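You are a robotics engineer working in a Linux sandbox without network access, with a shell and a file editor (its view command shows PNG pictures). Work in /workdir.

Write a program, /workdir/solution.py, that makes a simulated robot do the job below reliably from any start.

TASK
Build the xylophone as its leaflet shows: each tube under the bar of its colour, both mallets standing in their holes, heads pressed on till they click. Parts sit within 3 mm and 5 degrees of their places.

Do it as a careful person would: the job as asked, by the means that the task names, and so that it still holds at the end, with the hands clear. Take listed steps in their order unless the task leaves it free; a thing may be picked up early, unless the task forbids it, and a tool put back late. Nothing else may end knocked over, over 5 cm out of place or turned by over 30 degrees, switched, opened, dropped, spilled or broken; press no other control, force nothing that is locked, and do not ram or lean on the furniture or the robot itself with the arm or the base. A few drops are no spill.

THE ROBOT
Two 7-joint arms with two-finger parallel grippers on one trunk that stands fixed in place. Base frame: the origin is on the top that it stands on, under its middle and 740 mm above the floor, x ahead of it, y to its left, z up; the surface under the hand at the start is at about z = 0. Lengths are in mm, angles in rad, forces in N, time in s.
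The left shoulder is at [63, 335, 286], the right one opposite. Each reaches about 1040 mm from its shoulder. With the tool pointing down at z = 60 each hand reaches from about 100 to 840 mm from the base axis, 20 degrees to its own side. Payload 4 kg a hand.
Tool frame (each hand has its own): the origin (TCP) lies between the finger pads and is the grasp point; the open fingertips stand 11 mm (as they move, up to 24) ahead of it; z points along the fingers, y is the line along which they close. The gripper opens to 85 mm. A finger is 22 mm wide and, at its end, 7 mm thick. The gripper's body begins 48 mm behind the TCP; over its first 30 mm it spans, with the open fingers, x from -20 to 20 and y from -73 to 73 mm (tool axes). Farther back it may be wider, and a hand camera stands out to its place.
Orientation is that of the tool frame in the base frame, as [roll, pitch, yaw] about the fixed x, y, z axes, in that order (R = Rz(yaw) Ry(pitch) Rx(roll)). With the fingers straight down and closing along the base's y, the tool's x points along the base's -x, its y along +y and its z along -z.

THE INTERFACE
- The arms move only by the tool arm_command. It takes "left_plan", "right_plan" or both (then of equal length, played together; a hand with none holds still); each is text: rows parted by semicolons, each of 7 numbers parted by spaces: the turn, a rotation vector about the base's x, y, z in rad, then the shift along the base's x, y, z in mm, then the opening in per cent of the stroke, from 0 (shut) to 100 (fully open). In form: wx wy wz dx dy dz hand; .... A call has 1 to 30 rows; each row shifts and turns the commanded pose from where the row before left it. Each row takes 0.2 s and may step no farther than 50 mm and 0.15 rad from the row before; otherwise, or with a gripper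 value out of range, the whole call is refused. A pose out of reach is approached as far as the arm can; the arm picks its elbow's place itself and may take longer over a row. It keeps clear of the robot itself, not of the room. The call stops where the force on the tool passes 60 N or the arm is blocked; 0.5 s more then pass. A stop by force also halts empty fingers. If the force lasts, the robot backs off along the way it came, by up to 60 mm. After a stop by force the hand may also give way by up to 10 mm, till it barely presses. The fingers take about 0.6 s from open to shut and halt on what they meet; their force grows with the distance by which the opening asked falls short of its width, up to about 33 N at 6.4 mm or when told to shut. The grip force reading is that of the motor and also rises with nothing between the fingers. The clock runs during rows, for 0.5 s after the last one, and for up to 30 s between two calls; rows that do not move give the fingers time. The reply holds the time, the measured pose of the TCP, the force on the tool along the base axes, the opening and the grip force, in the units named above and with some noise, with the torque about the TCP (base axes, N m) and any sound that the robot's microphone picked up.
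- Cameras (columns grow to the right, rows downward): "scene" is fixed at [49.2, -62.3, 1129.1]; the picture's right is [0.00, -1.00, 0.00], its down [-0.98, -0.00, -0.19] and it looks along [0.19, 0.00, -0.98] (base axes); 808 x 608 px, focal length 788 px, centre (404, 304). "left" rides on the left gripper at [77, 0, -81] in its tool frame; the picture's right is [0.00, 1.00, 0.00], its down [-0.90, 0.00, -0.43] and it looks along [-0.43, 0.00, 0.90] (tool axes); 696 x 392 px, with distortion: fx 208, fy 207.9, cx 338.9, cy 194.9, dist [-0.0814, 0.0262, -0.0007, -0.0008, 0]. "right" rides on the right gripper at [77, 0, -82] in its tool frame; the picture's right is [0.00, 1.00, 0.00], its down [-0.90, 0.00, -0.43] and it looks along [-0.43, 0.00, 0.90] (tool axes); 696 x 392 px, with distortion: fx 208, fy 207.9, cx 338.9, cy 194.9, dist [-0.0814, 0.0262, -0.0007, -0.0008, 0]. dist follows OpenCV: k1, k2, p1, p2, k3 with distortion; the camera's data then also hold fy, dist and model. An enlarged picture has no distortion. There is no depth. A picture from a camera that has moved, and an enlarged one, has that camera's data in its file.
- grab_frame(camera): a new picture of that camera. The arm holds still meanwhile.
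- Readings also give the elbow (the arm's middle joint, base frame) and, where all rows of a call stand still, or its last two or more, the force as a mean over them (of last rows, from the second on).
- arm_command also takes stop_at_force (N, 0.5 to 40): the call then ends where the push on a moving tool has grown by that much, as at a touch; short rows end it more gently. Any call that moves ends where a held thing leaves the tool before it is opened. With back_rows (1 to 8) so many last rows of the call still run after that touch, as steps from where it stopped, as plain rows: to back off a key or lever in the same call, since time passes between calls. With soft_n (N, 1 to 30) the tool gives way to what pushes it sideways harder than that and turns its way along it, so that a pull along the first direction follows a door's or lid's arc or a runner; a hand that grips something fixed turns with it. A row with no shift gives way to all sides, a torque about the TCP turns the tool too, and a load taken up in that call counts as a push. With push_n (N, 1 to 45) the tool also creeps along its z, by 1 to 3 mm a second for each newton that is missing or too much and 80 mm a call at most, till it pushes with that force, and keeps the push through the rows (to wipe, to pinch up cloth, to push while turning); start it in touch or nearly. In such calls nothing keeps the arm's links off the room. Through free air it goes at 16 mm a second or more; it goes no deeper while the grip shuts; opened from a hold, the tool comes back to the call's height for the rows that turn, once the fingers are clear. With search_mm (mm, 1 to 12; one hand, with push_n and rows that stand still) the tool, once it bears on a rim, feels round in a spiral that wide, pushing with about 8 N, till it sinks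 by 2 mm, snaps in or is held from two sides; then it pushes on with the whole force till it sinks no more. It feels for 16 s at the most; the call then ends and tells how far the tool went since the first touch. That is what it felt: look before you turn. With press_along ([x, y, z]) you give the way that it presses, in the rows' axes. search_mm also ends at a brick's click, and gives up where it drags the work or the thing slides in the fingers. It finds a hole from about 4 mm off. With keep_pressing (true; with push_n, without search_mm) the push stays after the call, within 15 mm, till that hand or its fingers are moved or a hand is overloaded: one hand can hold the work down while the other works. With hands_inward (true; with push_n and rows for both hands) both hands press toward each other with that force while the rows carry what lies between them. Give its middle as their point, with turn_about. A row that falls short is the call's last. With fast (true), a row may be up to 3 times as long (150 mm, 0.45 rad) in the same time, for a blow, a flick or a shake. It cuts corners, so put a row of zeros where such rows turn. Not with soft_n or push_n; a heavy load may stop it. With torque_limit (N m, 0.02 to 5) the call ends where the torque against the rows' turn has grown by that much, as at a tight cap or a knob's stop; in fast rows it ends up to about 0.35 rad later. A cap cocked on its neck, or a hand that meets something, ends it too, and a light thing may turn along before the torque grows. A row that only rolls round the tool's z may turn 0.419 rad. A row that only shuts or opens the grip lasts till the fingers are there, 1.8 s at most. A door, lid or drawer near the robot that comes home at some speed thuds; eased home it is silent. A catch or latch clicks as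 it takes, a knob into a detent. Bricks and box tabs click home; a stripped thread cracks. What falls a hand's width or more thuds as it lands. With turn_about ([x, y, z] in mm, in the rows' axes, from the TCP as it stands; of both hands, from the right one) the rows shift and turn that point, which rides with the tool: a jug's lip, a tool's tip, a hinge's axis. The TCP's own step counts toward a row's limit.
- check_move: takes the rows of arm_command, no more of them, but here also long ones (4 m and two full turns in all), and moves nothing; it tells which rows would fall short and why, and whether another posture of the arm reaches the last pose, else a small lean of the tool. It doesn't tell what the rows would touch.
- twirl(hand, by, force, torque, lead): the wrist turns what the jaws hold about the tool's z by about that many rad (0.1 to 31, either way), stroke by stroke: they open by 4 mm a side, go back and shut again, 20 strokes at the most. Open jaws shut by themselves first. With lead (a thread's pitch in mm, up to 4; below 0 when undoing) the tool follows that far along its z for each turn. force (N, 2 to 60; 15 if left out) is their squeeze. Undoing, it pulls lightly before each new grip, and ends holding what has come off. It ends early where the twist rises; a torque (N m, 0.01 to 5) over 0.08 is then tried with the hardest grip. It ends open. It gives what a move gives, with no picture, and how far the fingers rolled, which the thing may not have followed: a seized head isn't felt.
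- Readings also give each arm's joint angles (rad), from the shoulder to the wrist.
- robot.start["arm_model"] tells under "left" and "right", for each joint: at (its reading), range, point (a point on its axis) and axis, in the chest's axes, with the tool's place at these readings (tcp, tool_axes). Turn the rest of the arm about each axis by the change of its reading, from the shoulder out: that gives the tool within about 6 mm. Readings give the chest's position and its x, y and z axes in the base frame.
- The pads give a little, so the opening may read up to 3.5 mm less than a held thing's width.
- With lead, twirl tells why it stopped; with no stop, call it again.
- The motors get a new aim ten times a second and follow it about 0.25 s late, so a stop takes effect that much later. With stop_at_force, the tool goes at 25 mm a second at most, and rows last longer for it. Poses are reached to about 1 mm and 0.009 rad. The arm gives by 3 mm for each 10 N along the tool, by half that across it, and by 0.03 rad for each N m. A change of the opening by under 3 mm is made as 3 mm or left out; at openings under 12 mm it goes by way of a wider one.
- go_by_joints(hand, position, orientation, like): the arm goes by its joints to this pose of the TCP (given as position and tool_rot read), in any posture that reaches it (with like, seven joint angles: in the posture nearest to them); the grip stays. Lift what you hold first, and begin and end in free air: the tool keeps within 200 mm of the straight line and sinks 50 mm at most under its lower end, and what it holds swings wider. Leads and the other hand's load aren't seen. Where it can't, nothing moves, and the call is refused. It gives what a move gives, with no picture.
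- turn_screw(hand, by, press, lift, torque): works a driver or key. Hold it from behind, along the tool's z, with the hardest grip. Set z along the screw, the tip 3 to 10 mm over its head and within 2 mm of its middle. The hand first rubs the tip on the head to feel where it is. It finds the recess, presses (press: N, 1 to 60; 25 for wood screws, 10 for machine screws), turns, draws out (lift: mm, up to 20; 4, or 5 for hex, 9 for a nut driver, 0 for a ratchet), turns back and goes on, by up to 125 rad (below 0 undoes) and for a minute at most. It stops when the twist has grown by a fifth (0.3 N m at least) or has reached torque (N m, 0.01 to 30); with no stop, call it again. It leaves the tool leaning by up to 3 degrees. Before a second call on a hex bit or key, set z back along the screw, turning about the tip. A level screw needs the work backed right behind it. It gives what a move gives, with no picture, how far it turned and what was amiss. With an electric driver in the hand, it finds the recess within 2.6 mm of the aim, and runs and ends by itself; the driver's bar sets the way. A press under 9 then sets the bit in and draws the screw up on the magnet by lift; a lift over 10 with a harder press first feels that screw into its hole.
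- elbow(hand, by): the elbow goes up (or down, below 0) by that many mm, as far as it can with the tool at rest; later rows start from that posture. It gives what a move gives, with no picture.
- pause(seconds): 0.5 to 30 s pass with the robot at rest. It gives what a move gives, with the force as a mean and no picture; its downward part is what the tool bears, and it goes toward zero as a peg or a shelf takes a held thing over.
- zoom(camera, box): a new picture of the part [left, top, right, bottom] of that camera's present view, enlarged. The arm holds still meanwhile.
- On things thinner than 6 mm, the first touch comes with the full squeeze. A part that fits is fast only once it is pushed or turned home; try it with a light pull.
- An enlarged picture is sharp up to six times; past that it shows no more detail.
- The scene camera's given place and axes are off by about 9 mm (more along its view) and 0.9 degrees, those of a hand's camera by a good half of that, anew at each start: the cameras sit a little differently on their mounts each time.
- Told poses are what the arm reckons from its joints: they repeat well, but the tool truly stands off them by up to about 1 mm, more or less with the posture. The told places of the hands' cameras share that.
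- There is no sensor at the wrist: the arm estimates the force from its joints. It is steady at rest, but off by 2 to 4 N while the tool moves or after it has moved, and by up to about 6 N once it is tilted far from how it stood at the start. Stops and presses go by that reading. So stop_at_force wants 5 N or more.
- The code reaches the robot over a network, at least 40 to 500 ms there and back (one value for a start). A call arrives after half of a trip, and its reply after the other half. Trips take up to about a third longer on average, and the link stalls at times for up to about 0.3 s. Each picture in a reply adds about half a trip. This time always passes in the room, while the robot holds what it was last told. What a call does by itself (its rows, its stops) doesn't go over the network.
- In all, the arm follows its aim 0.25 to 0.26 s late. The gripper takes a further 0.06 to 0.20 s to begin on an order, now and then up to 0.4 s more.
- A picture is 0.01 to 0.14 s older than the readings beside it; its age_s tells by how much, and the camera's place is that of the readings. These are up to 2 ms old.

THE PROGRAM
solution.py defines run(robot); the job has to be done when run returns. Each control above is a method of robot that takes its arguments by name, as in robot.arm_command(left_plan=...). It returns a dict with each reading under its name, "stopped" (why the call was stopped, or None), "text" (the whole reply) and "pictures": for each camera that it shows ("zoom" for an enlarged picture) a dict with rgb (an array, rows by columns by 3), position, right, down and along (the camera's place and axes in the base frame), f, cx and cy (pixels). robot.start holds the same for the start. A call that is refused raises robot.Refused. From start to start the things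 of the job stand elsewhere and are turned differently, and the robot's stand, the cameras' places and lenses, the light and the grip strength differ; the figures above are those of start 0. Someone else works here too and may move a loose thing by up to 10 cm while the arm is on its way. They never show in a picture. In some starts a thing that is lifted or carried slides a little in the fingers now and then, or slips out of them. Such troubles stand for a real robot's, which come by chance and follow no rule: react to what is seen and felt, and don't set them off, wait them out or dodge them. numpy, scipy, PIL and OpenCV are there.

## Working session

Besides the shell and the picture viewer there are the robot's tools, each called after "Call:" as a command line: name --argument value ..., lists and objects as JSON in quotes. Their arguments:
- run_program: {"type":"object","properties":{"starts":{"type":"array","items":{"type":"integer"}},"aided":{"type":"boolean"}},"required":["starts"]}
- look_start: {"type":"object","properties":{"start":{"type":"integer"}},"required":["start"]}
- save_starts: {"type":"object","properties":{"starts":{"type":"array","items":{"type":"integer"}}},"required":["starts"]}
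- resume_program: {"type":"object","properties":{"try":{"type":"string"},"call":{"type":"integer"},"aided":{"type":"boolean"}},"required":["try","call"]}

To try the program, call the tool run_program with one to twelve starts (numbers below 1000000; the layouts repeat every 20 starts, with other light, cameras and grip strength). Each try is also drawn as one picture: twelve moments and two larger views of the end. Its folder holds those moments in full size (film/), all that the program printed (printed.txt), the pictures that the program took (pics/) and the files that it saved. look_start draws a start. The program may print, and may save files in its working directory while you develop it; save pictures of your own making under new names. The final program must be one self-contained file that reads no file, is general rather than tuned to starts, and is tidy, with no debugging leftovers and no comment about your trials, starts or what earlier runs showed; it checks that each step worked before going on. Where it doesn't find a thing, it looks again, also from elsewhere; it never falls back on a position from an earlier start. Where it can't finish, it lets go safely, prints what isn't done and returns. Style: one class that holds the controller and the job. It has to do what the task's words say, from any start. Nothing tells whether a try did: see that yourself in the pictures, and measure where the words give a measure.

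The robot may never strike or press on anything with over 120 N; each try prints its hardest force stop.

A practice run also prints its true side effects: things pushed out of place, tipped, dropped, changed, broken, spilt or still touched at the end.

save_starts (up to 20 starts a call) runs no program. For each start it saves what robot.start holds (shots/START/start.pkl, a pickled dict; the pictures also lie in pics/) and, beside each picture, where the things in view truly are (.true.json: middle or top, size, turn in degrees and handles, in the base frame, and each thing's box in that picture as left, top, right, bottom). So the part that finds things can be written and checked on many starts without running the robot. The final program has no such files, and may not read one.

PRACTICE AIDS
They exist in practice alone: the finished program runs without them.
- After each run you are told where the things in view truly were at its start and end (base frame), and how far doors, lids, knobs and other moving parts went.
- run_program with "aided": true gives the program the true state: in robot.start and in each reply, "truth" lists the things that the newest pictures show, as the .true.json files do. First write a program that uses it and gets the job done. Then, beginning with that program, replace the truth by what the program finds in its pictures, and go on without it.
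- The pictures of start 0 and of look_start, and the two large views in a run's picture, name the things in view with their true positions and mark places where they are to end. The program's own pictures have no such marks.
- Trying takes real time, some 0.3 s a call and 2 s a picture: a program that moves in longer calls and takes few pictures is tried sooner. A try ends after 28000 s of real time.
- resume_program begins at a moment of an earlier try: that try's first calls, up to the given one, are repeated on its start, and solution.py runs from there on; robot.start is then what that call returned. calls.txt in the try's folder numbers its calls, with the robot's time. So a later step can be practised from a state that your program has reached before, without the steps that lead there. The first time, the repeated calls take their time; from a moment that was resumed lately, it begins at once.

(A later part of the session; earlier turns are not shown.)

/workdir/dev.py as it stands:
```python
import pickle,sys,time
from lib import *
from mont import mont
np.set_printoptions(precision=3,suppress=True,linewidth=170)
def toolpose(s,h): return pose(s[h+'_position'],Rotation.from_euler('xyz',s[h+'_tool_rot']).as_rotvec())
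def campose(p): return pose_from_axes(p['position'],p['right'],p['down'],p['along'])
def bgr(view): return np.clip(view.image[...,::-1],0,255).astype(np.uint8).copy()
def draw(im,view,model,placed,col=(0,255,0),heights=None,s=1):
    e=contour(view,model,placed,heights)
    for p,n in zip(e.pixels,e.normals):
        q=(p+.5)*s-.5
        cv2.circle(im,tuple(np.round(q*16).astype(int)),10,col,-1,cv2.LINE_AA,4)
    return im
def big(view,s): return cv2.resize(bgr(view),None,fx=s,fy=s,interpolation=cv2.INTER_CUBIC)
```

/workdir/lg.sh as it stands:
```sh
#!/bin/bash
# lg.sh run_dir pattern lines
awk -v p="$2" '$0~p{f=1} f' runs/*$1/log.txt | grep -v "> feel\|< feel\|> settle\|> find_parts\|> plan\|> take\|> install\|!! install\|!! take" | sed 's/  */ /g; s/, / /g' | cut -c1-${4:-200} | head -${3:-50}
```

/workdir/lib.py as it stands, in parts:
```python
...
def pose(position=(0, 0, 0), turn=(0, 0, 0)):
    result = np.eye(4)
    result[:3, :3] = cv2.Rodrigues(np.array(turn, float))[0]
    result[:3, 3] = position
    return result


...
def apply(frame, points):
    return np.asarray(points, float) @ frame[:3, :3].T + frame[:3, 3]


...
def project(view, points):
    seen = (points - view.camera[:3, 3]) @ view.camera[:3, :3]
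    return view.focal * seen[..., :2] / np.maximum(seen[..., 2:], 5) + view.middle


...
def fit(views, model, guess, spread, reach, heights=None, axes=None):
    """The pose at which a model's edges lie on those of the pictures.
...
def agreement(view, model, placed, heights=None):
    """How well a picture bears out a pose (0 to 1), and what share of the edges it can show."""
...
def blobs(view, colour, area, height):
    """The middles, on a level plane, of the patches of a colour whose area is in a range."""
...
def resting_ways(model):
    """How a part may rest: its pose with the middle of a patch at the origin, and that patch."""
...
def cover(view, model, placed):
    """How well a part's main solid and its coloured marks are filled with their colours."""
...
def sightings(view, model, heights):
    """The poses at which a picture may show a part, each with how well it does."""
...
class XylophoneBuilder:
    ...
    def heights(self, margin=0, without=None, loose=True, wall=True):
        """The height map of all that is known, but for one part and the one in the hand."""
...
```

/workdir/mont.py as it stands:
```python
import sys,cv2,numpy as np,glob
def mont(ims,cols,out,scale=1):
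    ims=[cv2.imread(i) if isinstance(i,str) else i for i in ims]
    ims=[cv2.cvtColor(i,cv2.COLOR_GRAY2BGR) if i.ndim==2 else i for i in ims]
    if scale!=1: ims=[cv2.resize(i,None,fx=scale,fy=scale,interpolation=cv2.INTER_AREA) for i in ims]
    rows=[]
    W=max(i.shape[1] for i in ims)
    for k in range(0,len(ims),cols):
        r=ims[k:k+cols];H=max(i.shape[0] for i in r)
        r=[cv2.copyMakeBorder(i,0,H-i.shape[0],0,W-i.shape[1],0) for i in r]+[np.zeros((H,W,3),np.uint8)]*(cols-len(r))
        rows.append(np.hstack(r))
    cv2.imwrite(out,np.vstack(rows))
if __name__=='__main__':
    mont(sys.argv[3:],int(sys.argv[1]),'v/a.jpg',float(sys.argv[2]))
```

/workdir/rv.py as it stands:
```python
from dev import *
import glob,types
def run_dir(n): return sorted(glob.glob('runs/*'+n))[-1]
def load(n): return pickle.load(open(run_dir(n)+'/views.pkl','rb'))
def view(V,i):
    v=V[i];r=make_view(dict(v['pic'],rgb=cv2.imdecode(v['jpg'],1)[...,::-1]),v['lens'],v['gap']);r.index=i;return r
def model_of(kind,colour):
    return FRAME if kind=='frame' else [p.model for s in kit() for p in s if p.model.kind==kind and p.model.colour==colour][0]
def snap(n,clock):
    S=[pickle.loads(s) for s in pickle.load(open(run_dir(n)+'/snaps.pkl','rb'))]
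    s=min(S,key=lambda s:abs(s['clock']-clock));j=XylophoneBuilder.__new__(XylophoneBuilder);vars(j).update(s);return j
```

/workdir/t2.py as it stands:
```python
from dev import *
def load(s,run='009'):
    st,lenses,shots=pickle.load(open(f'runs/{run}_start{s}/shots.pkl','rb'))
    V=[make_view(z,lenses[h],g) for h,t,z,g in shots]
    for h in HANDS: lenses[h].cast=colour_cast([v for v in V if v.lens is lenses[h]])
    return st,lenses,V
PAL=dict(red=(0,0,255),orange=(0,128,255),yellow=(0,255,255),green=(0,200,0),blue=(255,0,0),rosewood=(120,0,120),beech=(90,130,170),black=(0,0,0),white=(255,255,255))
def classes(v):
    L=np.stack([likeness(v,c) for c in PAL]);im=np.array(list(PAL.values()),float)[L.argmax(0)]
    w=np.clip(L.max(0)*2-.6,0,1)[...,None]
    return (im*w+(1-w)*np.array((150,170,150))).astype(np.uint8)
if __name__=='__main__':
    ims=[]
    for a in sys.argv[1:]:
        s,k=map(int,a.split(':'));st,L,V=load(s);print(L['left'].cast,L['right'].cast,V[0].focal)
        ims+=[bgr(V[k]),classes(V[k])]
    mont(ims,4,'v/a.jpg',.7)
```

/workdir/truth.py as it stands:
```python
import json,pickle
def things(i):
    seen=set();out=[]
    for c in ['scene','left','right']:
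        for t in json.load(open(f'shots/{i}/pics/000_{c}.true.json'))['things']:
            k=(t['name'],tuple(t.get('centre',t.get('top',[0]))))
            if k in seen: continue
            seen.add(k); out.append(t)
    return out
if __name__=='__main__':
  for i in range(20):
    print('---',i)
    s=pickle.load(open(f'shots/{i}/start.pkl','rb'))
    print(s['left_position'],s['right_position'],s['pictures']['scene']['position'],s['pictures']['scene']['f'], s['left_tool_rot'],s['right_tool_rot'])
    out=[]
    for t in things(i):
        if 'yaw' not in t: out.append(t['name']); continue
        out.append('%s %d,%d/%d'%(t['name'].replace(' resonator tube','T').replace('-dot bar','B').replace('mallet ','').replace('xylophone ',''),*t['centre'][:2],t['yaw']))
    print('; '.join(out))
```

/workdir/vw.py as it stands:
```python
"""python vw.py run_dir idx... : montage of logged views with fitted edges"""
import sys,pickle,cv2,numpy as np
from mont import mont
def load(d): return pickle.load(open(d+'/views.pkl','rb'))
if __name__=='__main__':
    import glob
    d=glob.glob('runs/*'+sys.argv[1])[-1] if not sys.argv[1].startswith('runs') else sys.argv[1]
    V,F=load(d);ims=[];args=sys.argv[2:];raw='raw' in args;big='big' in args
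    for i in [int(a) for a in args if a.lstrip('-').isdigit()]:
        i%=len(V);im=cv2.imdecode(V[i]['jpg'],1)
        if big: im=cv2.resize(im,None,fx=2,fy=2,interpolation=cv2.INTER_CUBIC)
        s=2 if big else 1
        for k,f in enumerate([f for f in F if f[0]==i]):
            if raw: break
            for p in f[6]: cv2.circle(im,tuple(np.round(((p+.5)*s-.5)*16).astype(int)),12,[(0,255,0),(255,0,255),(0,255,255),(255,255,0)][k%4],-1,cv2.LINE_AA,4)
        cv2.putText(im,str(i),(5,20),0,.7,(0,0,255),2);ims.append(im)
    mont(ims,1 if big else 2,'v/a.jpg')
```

```bash
cd /workdir && grep -B8 -A3 -m1 "found no way" runs/014_start152/log.txt | sed 's/  */ /g; s/, / /g' | cut -c1-330; echo == 154;  grep -n "green tube" runs/014_start154/log.txt | sed 's/  */ /g; s/, / /g' | cut -c1-200 | head; grep -A14 -m1 "> look_for green tube" runs/014_start154/log.txt | sed 's/  */ /g; s/, / /g' | cut -c1-200;  ./lg.sh 014_start154 "> insert red bar" 50 230 | grep -v "measure_grip.*d .-*0.[01][0-9]* "; python vw.py 014_start143 78 && cp v/a.jpg v/b.jpg;  python vw.py 014_start153 89; python -c "
import cv2,numpy as np
cv2.imwrite('v/a.jpg',np.hstack([cv2.imread('v/b.jpg')[:,:696],cv2.imread('v/a.jpg')[:,:696]]))"
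```

```text
 177.4 > plan yellow tube
 177.4 < plan {hand=left take={tool=<190.7 -304.7 69.7|-104 0> gap=50.00 room=0.00 cost=0.36} leave={tool=<377.7 -89.3 99.7|-59 0> goal=<377.7 -89.3 30.0|0 57> drop=4 cost=0.98} cost=2.34 aside=False}
 177.4 > travel <150.0 -650.0 400.0|-74 0>
 177.4 #101 arm r 25 [150.2 -650.3 400.2] F [0.0 0.3 0.3] gap 36.4 q -0.9 0.0 0.5 1.5 -0.0 1.6 0.0 
 188.0 > travel <190.7 -304.7 189.7|-104 0>
 188.0 check left hand would fall short: row 26 27 (row 26: joint 4 6 at its end (1 is at the shoulder); short by 6.0 mm and 0.0 rad; another posture of the arm reaches the last pose)
 188.0 #103 arm l 3 [150.2 649.3 458.9] F [-1.0 0.1 -2.0] gap 85.2 q -0.6 0.0 0.8 1.3 -0.0 1.8 0.0 
 189.7 > go_by_joints <190.7 -304.7 459.2|-104 0>
 189.7 !! go_by_joints Refused('it found no way there; nothing moved')
 189.7 !! travel Refused('it found no way there; nothing moved')
 189.7 !! take Refused('it found no way there; nothing moved')
 189.7 > choose [yellow tube,orange tube,red tube]
== 154
66: 89.4 > look_for green tube
92: 129.6 > sits green tube view14
95: 129.6 > sits green tube view15
98: 129.6 > sits green tube view16
101: 129.6 > sits green tube view17
104: 129.6 > sits green tube view18
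107: 129.6 > sits green tube view19
110: 129.6 > sits green tube view20
113: 129.6 > sits green tube view21
143: 165.4 > sits green tube view22
 89.4 > look_for green tube
 89.4 #54 arm l 1 [274.7 -380.1 230.4] F [1.7 -0.2 3.9] gap 85.2 q 1.0 1.0 -0.2 0.7 -0.5 1.3 -1.1 
 97.8 > survey [0,0,0]
 97.8 #55 arm l 1 [274.7 -380.1 230.4] F [2.0 -0.3 3.7] gap 85.2 q 1.0 1.0 -0.2 0.7 -0.5 1.3 -1.1 
 98.6 > travel <330.0 380.0 390.0|0 12>
 98.6 #57 arm l 21 [329.9 380.2 389.7] F [2.8 0.7 1.7] gap 85.2 q 0.0 0.1 0.2 1.6 0.0 1.7 0.2 
 103.5 > travel <400.0 380.0 390.0|0 14>
 103.5 #60 arm l 7 [400.2 380.0 390.3] F [0.5 -0.1 -1.6] gap 85.2 q 0.0 -0.1 0.2 1.7 -0.0 1.3 0.2 
 105.8 > travel <400.0 60.0 390.0|0 14>
 105.8 #63 arm l 11 [399.7 59.4 389.7] F [1.6 2.1 -0.3] gap 85.2 q 0.5 0.2 -0.4 1.5 0.3 1.4 -0.9 
 108.9 > travel <330.0 60.0 390.0|0 12>
 108.9 #66 arm l 7 [330.2 60.3 390.0] F [2.7 -0.3 1.5] gap 85.2 q 0.4 0.3 -0.4 1.3 -0.0 1.7 -0.8 
 111.2 > travel <150.0 650.0 400.0|74 0>
 111.2 #69 arm l 25 [149.9 650.2 399.4] F [1.2 0.0 0.9] gap 85.2 q -0.8 0.0 0.6 1.5 -0.0 1.6 0.0 
 117.2 #70 arm r 1 [149.7 -649.2 400.0] F [-0.6 0.1 -2.5] gap 85.2 q -1.0 0.0 0.3 1.5 -0.0 1.6 0.0 
 338.7 > insert red bar
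 338.7 > travel <168.2 -357.0 196.1|0 40>
 338.7 #228 arm r 10 [167.8 -356.8 195.9] F [2.0 4.2 -2.7] gap 27.9 q -0.8 0.5 -0.9 2.2 0.2 1.4 -0.4 
 341.4 TRUE red-dot bar [228.0 -356.0 174.0] 91.0 0
 341.4 fit measure_grip bar view63 at [ 227.5 -356.5 167.2] d [ 0.004 -0.12 0.004] [ 1.4 -0.7 7.6] agree 0.92 0.49
 341.4 fit measure_grip bar view63 at [ 230.1 -355.7 186.9] d [ 0.002 -0.004 -0. ] [ 0.4 -0.2 0.5] agree 0.21 0.47
 341.4 fit follow_frame frame view63 at [ 230.3 -457.7 -0.1] d [ 0. -0. 0.] [ 0.6 3.7 -0. ] agree 0.57 0.06
 341.4 #230 arm r 3 [168.9 -352.2 159.1] F [1.6 2.7 -0.4] gap 27.9 q -0.7 0.6 -0.9 2.2 0.3 1.3 -0.4 
 343.1 TRUE red-dot bar [229.0 -351.0 137.0] 91.0 0
 343.1 fit measure_grip bar view64 at [ 229.6 -352. 130.9] d [0. 0. 0.001] [ 0. -0. -0.] agree 0.90 0.48
 343.1 fit measure_grip bar view64 at [ 228.9 -351.9 130.2] d [-0. 0.119 0.004] [-1.9 0.1 -9.5] agree 0.90 0.49
 343.1 fit measure_grip bar view64 at [ 228.9 -351.9 130.2] d [ 0.003 -0.119 0.003] [1.5 0.1 7.7] agree 0.90 0.49
 343.1 fit measure_grip bar view64 at [ 230.5 -351.9 150. ] d [ 0.001 -0.012 0.001] [-0.4 0.1 0.8] agree 0.21 0.46
 343.1 fit measure_grip bar view64 at [ 223.6 -351.7 113.9] d [0. 0.025 0.002] [-0.1 0.3 0.3] agree 0.10 0.54
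 343.1 fit follow_frame frame view64 at [ 231.4 -458.9 -0.1] d [ 0. -0. 0.012] [ 1.1 -1.1 -0. ] agree 0.93 0.07
 343.1 > enter red bar <169.3 -354.3 141.8|1 40> 6
 343.1 #232 arm r 2 [169.4 -354.4 145.7] F [2.2 3.6 0.3] gap 27.9 q -0.7 0.6 -0.9 2.3 0.3 1.2 -0.4 
 344.5 #233 arm r 6 {'stop_at_force': 8.0} [168.3 -354.5 135.7] F [-0.8 4.2 2.7] gap 27.9 q -0.7 0.6 -0.9 2.3 0.4 1.2 -0.5 
 346.3 #234 arm r 2 {'stop_at_force': 12.0} [168.3 -354.5 129.9] F [-0.7 3.2 2.5] gap 27.9 q -0.7 0.7 -0.8 2.3 0.4 1.2 -0.5 
 347.3 < enter True
 347.3 > let_go 34.00
 347.3 #235 arm r 1 [168.3 -354.5 129.8] F [2.3 3.2 0.0] gap 33.9 q -0.7 0.7 -0.8 2.3 0.4 1.2 -0.5 
 348.7 #236 arm r 4 [169.0 -354.1 154.0] F [1.3 2.8 -2.6] gap 33.9 q -0.7 0.6 -0.9 2.2 0.3 1.2 -0.4 
 350.1 #237 arm r 4 [169.4 -354.0 223.7] F [1.2 3.6 -2.4] gap 33.9 q -0.8 0.4 -1.0 2.1 0.2 1.5 -0.3 
 351.5 TRUE red-dot bar [227.0 -354.0 110.0] 92.0 10
 351.5 fit follow_frame frame view65 at [ 230.6 -459.3 -0.1] d [-0. 0. -0.01] [-0.8 -0.5 -0. ] agree 0.86 0.08
 351.5 > sits red bar view65
 351.5 fit sits bar view65 at [ 229.2 -354.3 97.1] d [0. 0.003 0.001] [-0.1 0.1 3.2] agree 0.56 0.35
 351.5 < sits False
 351.5 !! insert RuntimeError('the red bar does not sit')
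 351.5 > choose [red bar,yellow bar,green bar,blue bar]
 351.5 < plan {hand=right take={tool=<327.0 -42.4 29.2|0 20> gap=48.00 room=0.00 cost=0.03} leave={tool=<236.4 -438.3 123.1|0 19> goal=<230.3 -438.3 93.9|0 57> drop=6 cost=2.31} cost=2.74 aside=False}
 351.5 < choose yellow bar
 351.5 < plan {hand=right take={tool=<327.0 -42.4 29.2|0 20> gap=48.00 room=0.00 cost=0.03} leave={tool=<236.4 -438.3 123.1|0 19> goal=<230.3 -438.3 93.9|0 57> drop=6 cost=2.31} cost=2.74 aside=False}
 351.5 > travel <327.0 -42.4 149.2|0 20>
 351.5 #240 arm r 12 [327.1 -42.2 148.6] F [0.5 1.4 -1.2] gap 85.2 q 0.2 0.7 -0.8 1.7 0.3 1.2 -1.0 
 357.9 < find_parts [yellow bar,green bar,blue bar]
 357.9 #242 arm r 6 [329.1 -44.3 58.6] F [-1.2 2.5 -1.0] gap 48.3 q 0.2 0.9 -0.7 1.7 0.4 1.0 -1.0 
 360.1 fit confirm bar view67 at [320.9 -44.6 0. ] d [ 0. -0. 0.001] [-1.7 -0.7 -0. ] agree 0.78 1.00
 360.1 #244 arm r 7 {'stop_at_force': 8.0} [327.7 -44.8 29.1] F [0.0 1.0 1.2] gap 48.3 q 0.2 0.9 -0.7 1.8 0.4 0.9 -1.0 
 362.4 fit confirm bar view68 at [320.6 -44.4 -0. ] d [-0. -0. -0.] [-0.4 0.2 -0. ] agree 0.75 1.00
 362.4 #246 arm r 1 [327.8 -44.8 29.3] F [-0.3 1.0 1.9] gap 27.9 q 0.2 0.9 -0.7 1.8 0.4 0.9 -1.0 
 364.3 #247 arm r 4 [327.6 -44.3 69.6] F [0.1 2.0 -2.6] gap 27.9 q 0.2 0.9 -0.7 1.7 0.3 1.0 -1.0 
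 365.7 < take {hand=right take={tool=<328.7 -43.8 29.2|0 19> gap=48.00 room=0.00 cost=0.03} leave={tool=<236.4 -438.3 123.1|0 19> goal=<230.3 -438.3 93.9|0 57> drop=6 cost=2.31} cost=2.74 aside=False}
 365.7 > insert yellow bar
```

View /workdir/v/a.jpg

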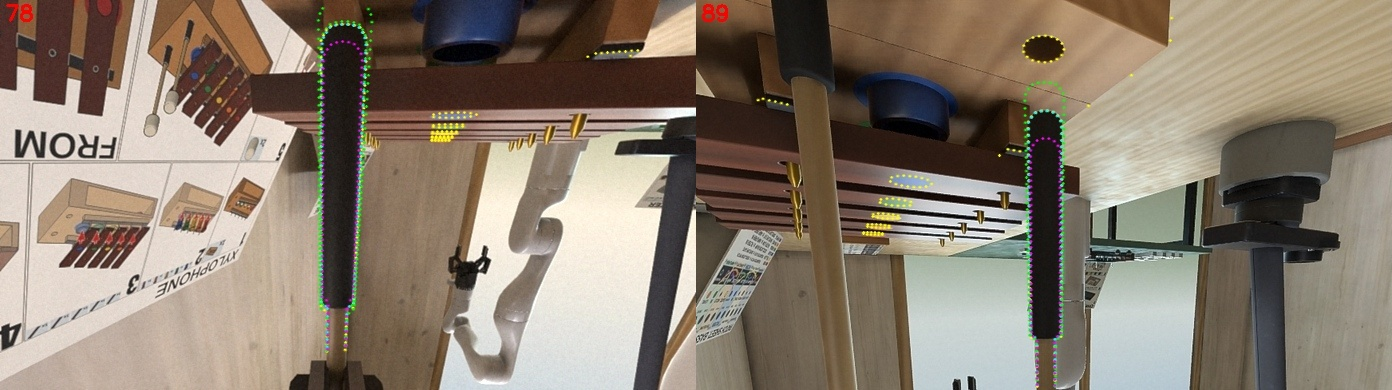

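```bash
cd /workdir && cat > t16.py <<'EOF'
import re,glob,sys,numpy as np,collections
for b in sys.argv[1:]:
    E=collections.defaultdict(list)
    for d in sorted(glob.glob(f'runs/{b}_*')):
        kind='cal';first=None
        for l in open(d+'/log.txt'):
            m=re.search(r'> insert (\w+) (\w+)',l)
            if m: kind=m[2]
            m=re.search(r'fit follow_frame frame view(\d+) at \[(.*?)\] d \[(.*?)\] \[(.*?)\] agree (\S+) (\S+)',l)
            if m:
                p=np.array(m[2].split(),float);t=np.round((p[:2]-(378,-10))/50)*50+(378.2,-10)
                e=p[:2]-t;E[kind].append((*e,float(m[5]),float(m[6]),float(m[3].split()[2])))
                if np.abs(e).max()>2.2: print(d[5:],kind,'view',m[1],e.round(1),m[4],m[5],m[6])
    for k,v in E.items():
        v=np.array(v);print(b,k,len(v),'mean',v[:,:2].mean(0).round(2),'sd',v[:,:2].std(0).round(2),'dyaw sd %.4f'%v[:,4].std(),'agree p5 %.2f'%np.percentile(v[:,2],5),'share',np.percentile(v[:,3],[5,50]).round(2))
EOF
python t16.py 013 014 | tail -42; python vw.py 014_start154 63 64 22 4
```

```text
013_start122 bar view 50 [-2.4 -0.8] -0.4 -0.7  0.1 0.83 0.39
013_start122 bar view 51 [-2.9 -0.3] -0.5  0.5  0.1 0.79 0.35
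013_start122 bar view 52 [-2.5 -0.5]  0.4 -0.3  0.1 0.81 0.48
013_start136 bar view 76 [-0.5  3. ] -1.2  2.6 -0.  0.82 0.01
013_start136 bar view 77 [-0.1  2.5]  0.4 -0.5 -0.  0.67 0.01
013_start139 bar view 80 [1.1 2.7] 0.  1.2 0.  0.66 0.07
013 cal 16 mean [-0.04  0.16] sd [0.42 0.87] dyaw sd 0.0082 agree p5 0.85 share [0.94 0.96]
013 tube 120 mean [-0.07  0.01] sd [0.65 0.8 ] dyaw sd 0.0027 agree p5 0.80 share [0.2  0.35]
013 bar 123 mean [0.05 0.14] sd [0.89 0.95] dyaw sd 0.0025 agree p5 0.73 share [0.07 0.3 ]
013 stick 49 mean [0.05 0.35] sd [0.7  0.55] dyaw sd 0.0023 agree p5 0.85 share [0.03 0.06]
013 head 43 mean [-0.22  0.05] sd [0.82 0.66] dyaw sd 0.0020 agree p5 0.00 share [0.   0.06]
014_start141 bar view 54 [-2.3 -1.3] -0.6  0.2  0.1 0.83 0.34
014_start141 stick view 78 [-3.  -0.4] -0.9  0.1  0.  0.94 0.16
014_start141 stick view 79 [-2.8 -0.2]  0.3  0.1 -0.  0.97 0.13
014_start141 stick view 84 [-2.3 -0.5] -0.5 -0.6  0.  0.97 0.10
014_start143 bar view 53 [-0.4 -2.3]  0.3 -0.8 -0.1 0.93 0.32
014_start143 bar view 54 [-0.4 -2.4] -0.  -0.1 -0.  0.90 0.27
014_start143 stick view 77 [-2.5  3.4] -2.6  4.3  0.  0.79 0.23
014_start143 stick view 78 [-1.4  3.9]  1.1  0.5 -0.  0.34 0.38
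014_start143 stick view 81 [-2.5  2.7] -2.2  3.8  0.  0.80 0.23
014_start143 stick view 85 [-2.4  2.8] -2.1  3.6  0.  0.81 0.23
014_start143 stick view 89 [-2.3  3. ] -1.8  3.9  0.  0.79 0.23
014_start143 stick view 93 [-2.1  3.3] -1.9  4.2  0.  0.78 0.23
014_start143 stick view 94 [-1.3  3.3]  0.8 -0.  -0.  0.36 0.38
014_start143 stick view 97 [-2.5  3.1] -2.   4.1  0.  0.79 0.23
014_start143 stick view 98 [-1.5  2.3]  0.9 -0.8 -0.  0.36 0.38
014_start143 stick view 101 [-2.5  2.8] -2.3  3.7  0.  0.76 0.23
014_start143 stick view 102 [-1.2  2.9]  1.3  0.1 -0.  0.28 0.38
014_start143 stick view 105 [-2.5  2.5] -2.   3.6  0.  0.80 0.23
014_start143 stick view 106 [-0.5  3.3]  2.   0.8 -0.  0.31 0.38
014_start145 bar view 48 [2.3 0. ]  0.4 -0.1 -0.  0.81 0.44
014_start149 stick view 87 [0.5 2.3]  0.3  0.5 -0.  0.95 0.15
014_start149 stick view 90 [0.4 2.2]  0.3  0.3 -0.  0.95 0.15
014_start154 bar view 63 [2.1 2.3]  0.6  3.7 -0.  0.57 0.06
014_start154 bar view 64 [3.2 1.1]  1.1 -1.1 -0.  0.93 0.07
014_start154 bar view 65 [2.4 0.7] -0.8 -0.5 -0.  0.86 0.08
014 cal 24 mean [ 0.11 -0.  ] sd [0.68 0.76] dyaw sd 0.0083 agree p5 0.85 share [0.94 0.97]
014 tube 176 mean [ 0.1  -0.27] sd [0.83 0.67] dyaw sd 0.0035 agree p5 0.82 share [0.18 0.36]
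014 bar 172 mean [ 0.25 -0.09] sd [0.9  0.94] dyaw sd 0.0025 agree p5 0.77 share [0.17 0.41]
014 stick 95 mean [-0.24  0.82] sd [1.25 1.27] dyaw sd 0.0031 agree p5 0.36 share [0.07 0.16]
```

View /workdir/v/a.jpg

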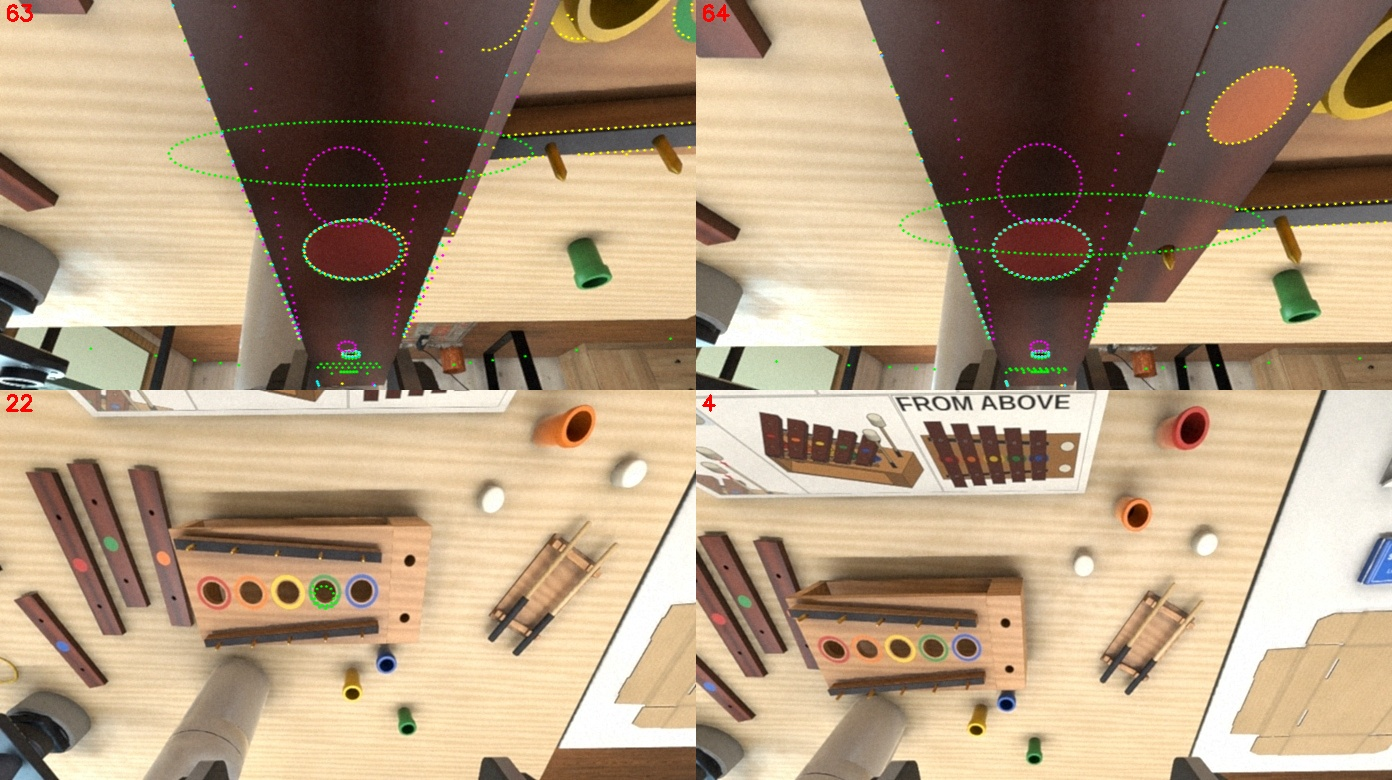

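```bash
cd /workdir && grep -n "find_parts \[.*tube\|choose mallet\|!! take\|< choose\|look_for" runs/014_start142/log.txt | grep -v "> find" | sed 's/  */ /g' | cut -c1-190 | head -34; cat > t17.py <<'EOF'
from rv import *
V,F=load('014_start154');j=snap('014_start154',89.4)
H=j.heights(loose=False,wall=False);m=model_of('tube','green')
for i in (4,5,7,22):
    v=view(V,i);w=resting_ways(m)[0]
    t=pose((-4,-602,0))
    print(i,'px',project(v,apply(t,[(0,0,48)])).round(),'blobs',[b.round() for b in blobs(v,'dark',(20,900),48) if np.linalg.norm(b[:2]-(-4,-602))<30],'cover',cover(v,m,t),[(round(s,2),round(h,2),p[:2,3].round()) for s,h,p in sightings(v,m,H) if s>.3])
    p=fit([v],m,t,w.spread,10,H);print('   ',p[:2,3],agreement(v,m,p,H),cover(v,m,p))
EOF
python t17.py
```

```text
66: 95.3 < find_parts [orange bar,mallet head,blue bar,green bar,red bar,yellow bar,mallet head,mallet stick,green tube,mallet stick,blue tube,red tube,yellow tube,orange tube]
70: 95.3 < choose blue tube
77: 103.5 < find_parts [blue bar,blue tube,green bar]
122: 124.5 < choose green tube
129: 131.1 < find_parts [green tube,mallet stick,red tube,yellow tube]
174: 153.2 < choose yellow tube
181: 159.2 < find_parts [mallet stick,red tube,yellow tube]
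226: 182.6 < choose orange tube
233: 187.6 < find_parts [orange bar,mallet head,mallet head,orange tube]
278: 210.4 < choose red tube
285: 214.9 < find_parts [red tube,mallet stick,mallet head]
332: 239.5 < choose mallet head
346: 250.5 !! take RuntimeError('the mallet head is not where it was')
350: 250.5 < choose red bar
405: 275.3 < choose orange bar
457: 308.5 < choose yellow bar
510: 339.4 < choose green bar
562: 368.4 < choose blue bar
614: 396.6 < choose mallet stick
671: 439.4 < choose mallet stick
725: 477.9 < choose mallet head
4 px [[336. 369.]] blobs [array([  -4., -604.,   48.])] cover 0.9607903361320496 []
    [  -5.134 -604.841] (0.8800000042915346, np.float64(1.0)) 0.9902560114860535
5 px [[334. 554.]] blobs [] cover 0.0 []
    [  -4. -602.] (0.0, 0.0) 0.0
7 px [[528. 369.]] blobs [array([   1., -603.,   48.])] cover 0.9430793523788452 []
    [   0.221 -603.523] (0.9200000042915345, np.float64(1.0)) 0.99470055103302
22 px [[406. 339.]] blobs [array([  15., -599.,   48.]), array([  -2., -604.,   48.])] cover 0.9781854152679443 [(0.32, np.float64(1.0), array([  15., -599.]))]
    [  -3.319 -603.66 ] (0.8775510247872801, np.float64(1.0)) 0.9952002167701721
```

```bash
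cd /workdir && sed -n 332,346p runs/014_start142/log.txt | sed 's/  */ /g; s/, / /g' | cut -c1-220; grep -h "fit confirm" runs/01[34]_*/log.txt | awk '{k=$4; a=$(NF-1); n[k]++; if(a<0.65) low[k]=low[k]" "a} END{for(k in n) print k,n[k],low[k]}'; grep -H "fit confirm" runs/01[34]_*/log.txt | awk '$(NF-1)<0.62{print $1,$2,$5,$6,$(NF-1),$NF}' | sed 's/runs.//; s/.log.txt//'
```

```text
 239.5 < choose mallet head
 239.5 > take mallet head
 239.5 > plan mallet head
 239.5 < plan {hand=left take={tool=<278.2 99.2 33.1|0 0> gap=45.00 room=0.00 cost=0.17} leave={tool=<210.8 -265.1 33.1|-90 0> goal=<210.8 -265.1 0.0|0 57> drop=0 cost=0.05} cost=0.22 aside=True}
 239.5 > travel <278.2 99.2 153.1|0 0>
 239.5 #161 arm l 11 [278.1 99.7 153.0] F [0.5 -1.8 0.2] gap 85.2 q 0.4 0.3 -0.5 2.1 0.2 0.8 -1.0 
 244.2 > find_parts [view44]
 244.2 < find_parts [mallet head,mallet head,red bar,green bar]
 244.2 #163 arm l 6 [278.1 101.1 62.8] F [0.7 -1.6 0.7] gap 45.2 q 0.5 0.5 -0.3 2.2 0.4 0.4 -1.2 
 246.6 fit confirm head view45 at [278.8 101.2 0. ] d [ 0. -0. 0.] [ 0.1 0.1 -0. ] agree 0.38 0.42
 246.6 > let_go 45.00
 246.6 #165 arm l 1 [278.3 101.1 63.1] F [0.7 -1.7 0.7] gap 45.2 q 0.5 0.5 -0.3 2.2 0.4 0.4 -1.2 
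 247.7 #166 arm l 4 [278.1 101.4 87.5] F [1.6 -1.2 0.0] gap 45.2 q 0.5 0.4 -0.4 2.2 0.4 0.5 -1.2 
 249.1 #167 arm l 4 [278.0 100.9 158.2] F [0.0 -1.6 2.5] gap 45.2 q 0.4 0.3 -0.5 2.1 0.2 0.8 -1.0 
 250.5 !! take RuntimeError('the mallet head is not where it was')
tube 201  0.14 0.00 -0.01 -0.00
stick 71  0.07
head 61  0.00 0.38
bar 214  0.63 0.64 0.11
013_start122: 254.4 head view46 0.00 0.00
013_start131: 172.7 tube view28 0.14 0.98
013_start134: 549.6 stick view102 0.07 0.90
014_start142: 246.6 head view45 0.38 0.42
014_start149: 120.3 tube view15 0.00 1.00
014_start152: 285.5 tube view39 -0.01 1.00
014_start153: 156.4 tube view21 -0.00 1.00
014_start158: 261.3 bar view45 0.11 0.88
```

```bash
cd /workdir && python vw.py 014_start142 44 45
```

```text
(no output)
```

View /workdir/v/a.jpg

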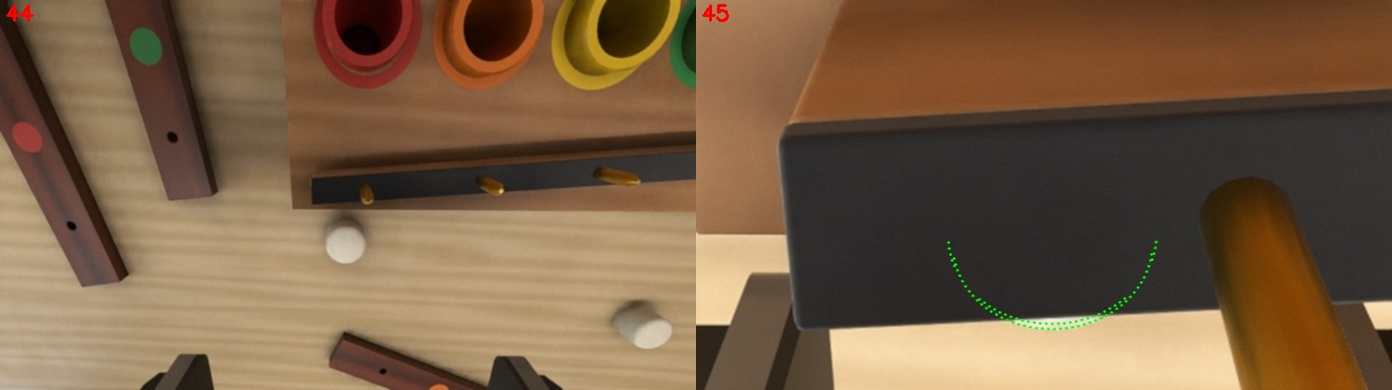

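```bash
cd /workdir && grep -h -B1 "> insert" runs/01[34]_*/log.txt | grep -v "^--" | paste - - | grep "< take" | sed 's/  */ /g' | python -c "
import sys,re,collections,numpy as np
C=collections.defaultdict(list)
for l in sys.stdin:
    k=l.split()[-1];m=re.search(r'leave=\{tool=<(\S+) (\S+) \S+\|(\S+) (\d+)> goal=<(\S+) (\S+) .*drop=(\d+) cost=(\S+)\} cost=(\S+)',l)
    if m: C[k].append((float(m[9]),round(float(m[1])-float(m[5])),int(m[3]),int(m[4]),int(m[7]),float(m[8])))
for k,v in C.items():
    v.sort();print(k,len(v),np.percentile([x[0] for x in v],[10,50,75,90]).round(1),v[-9:])
"; cat t5.py | head -50
```

```text
tube 98 [0.5 1.4 2.  2.7] [(2.82, 6, 30, 24, 15, 2.07), (2.82, 6, 30, 24, 15, 2.09), (2.84, 6, 30, 24, 15, 2.1), (2.94, 6, 29, 24, 15, 1.83), (2.99, 0, -89, 24, 9, 1.6), (3.01, 0, 89, 39, 15, 1.83), (3.15, 5, -45, 25, 15, 2.32), (3.24, 6, 29, 24, 15, 1.81), (3.96, 3, -30, 12, 15, 1.83)]
bar 99 [0.5 2.5 2.9 3.5] [(3.75, -49, 0, 20, 6, 2.23), (3.96, 78, 0, 20, 6, 2.24), (4.21, -60, 0, 40, 6, 2.36), (4.5, -78, 179, 19, 6, 2.8), (4.51, -66, 0, 20, 6, 2.29), (5.11, -66, 0, 20, 6, 2.27), (5.31, -84, -179, 39, 6, 2.44), (5.31, -78, 179, 19, 6, 2.8), (5.87, -18, 0, 40, 6, 2.23)]
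stick 35 [1.  1.2 1.8 2.3] [(1.96, 4, 74, 45, 0, 0.02), (2.03, 4, 74, 44, 0, 0.02), (2.13, 4, 75, 44, 0, 0.02), (2.15, 8, 59, 54, 0, 0.01), (2.19, 0, 90, 54, 0, 0.03), (2.3, 9, -60, 75, 0, 0.07), (2.32, 0, 89, 54, 0, 0.03), (2.9, -5, 0, 57, 0, 0.04), (3.32, 13, -45, 75, 0, 0.05)]
head 29 [0.1 0.5 1.  1.2] [(0.88, 3, 29, 12, 0, 0.5), (0.99, 4, -45, 25, 0, 0.07), (1.14, 6, 29, 25, 0, 0.5), (1.14, 6, 29, 25, 0, 0.5), (1.15, 6, 29, 25, 0, 0.5), (1.21, 3, 30, 11, 0, 0.5), (1.25, 6, 29, 25, 0, 0.5), (1.4, -3, -29, 12, 0, 0.12), (3.05, 8, -30, 40, 0, 0.5)]
from t2 import *
import os
from truth import things
FR={0:(378,-110),1:(378,-10),2:(378,-10),3:(328,-410),4:(328,40),5:(378,-10),6:(378,-110),7:(328,-60),8:(328,-310),9:(378,-110),10:(378,-10),11:(328,-360),12:(378,-110),13:(378,-10),14:(228,-460),15:(328,-60),16:(378,-360),17:(378,-10),18:(328,-360),19:(378,-10)}
def tname(m): return {'tube':f'{m.colour} resonator tube','bar':f'{m.colour}-dot bar','stick':'mallet stick','head':'mallet head'}[m.kind]
def job(i):
    j=XylophoneBuilder(Record(start=pickle.load(open(f'shots/{i}/start.pkl','rb'))));T=things(i)
    fr=[t['centre'][:2] for t in T if t['name']=='xylophone frame'];j.frame=pose((*(fr[0] if fr else FR[i]),0))
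    lf=[t for t in T if t['name']=='xylophone leaflet']
    j.leaflet=pose((*lf[0]['centre'][:2],0),(lf[0]['yaw']+90)*DEG*UP)@pose((-96.5,0,0)) if lf else j.frame@pose((130,0,0))
    for l in j.lenses.values(): l.sure=True
    for p in j.parts:
        t=[t for t in T if t['name']==tname(p.model)][0];T.remove(t);c=np.array(t['centre'][:2]+[0]);y=(t['yaw']+90)*DEG
        p.pose=pose(c+19*UP,y*UP)@pose(turn=(0,90*DEG,0))@pose((0,0,-85)) if p.model.kind=='stick' else pose(c,y*UP)
    j.find_rest();j.places=[(p.model,p.pose) for p in j.parts];return j
def sim(j,out):
    for _ in range(25):
        w=j.due()
        if not w: return True
        try: p=j.choose(w)
        except RuntimeError as e: out.append('NONE '+str(e));return False
        pl=j.plan(p);n=p.model.colour[0]+p.model.kind[0];j.hand=pl.hand;tilt=np.linalg.norm(tilt_and_spin(pl.take.tool)[0])/DEG
        out.append('%s %s%.1f'%(n,pl.hand[0],pl.cost)+(' t%d'%round(tilt) if tilt>1 and p.model.kind!='stick' else '')+(' d%d'%pl.leave.drop if pl.leave.drop else '')+(' ASIDE' if pl.aside else ''))
        p.pose=pl.leave.goal;p.seated=not pl.aside
if __name__=='__main__':
  for i in map(int,sys.argv[1:]):
    j=job(i);out=[];t0=time.time()
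    if os.environ.get('REV'): j.steps=(j.steps[0][::-1],*j.steps[1:])
    sim(j,out);print(i,'; '.join(out),round(time.time()-t0),flush=True)
```

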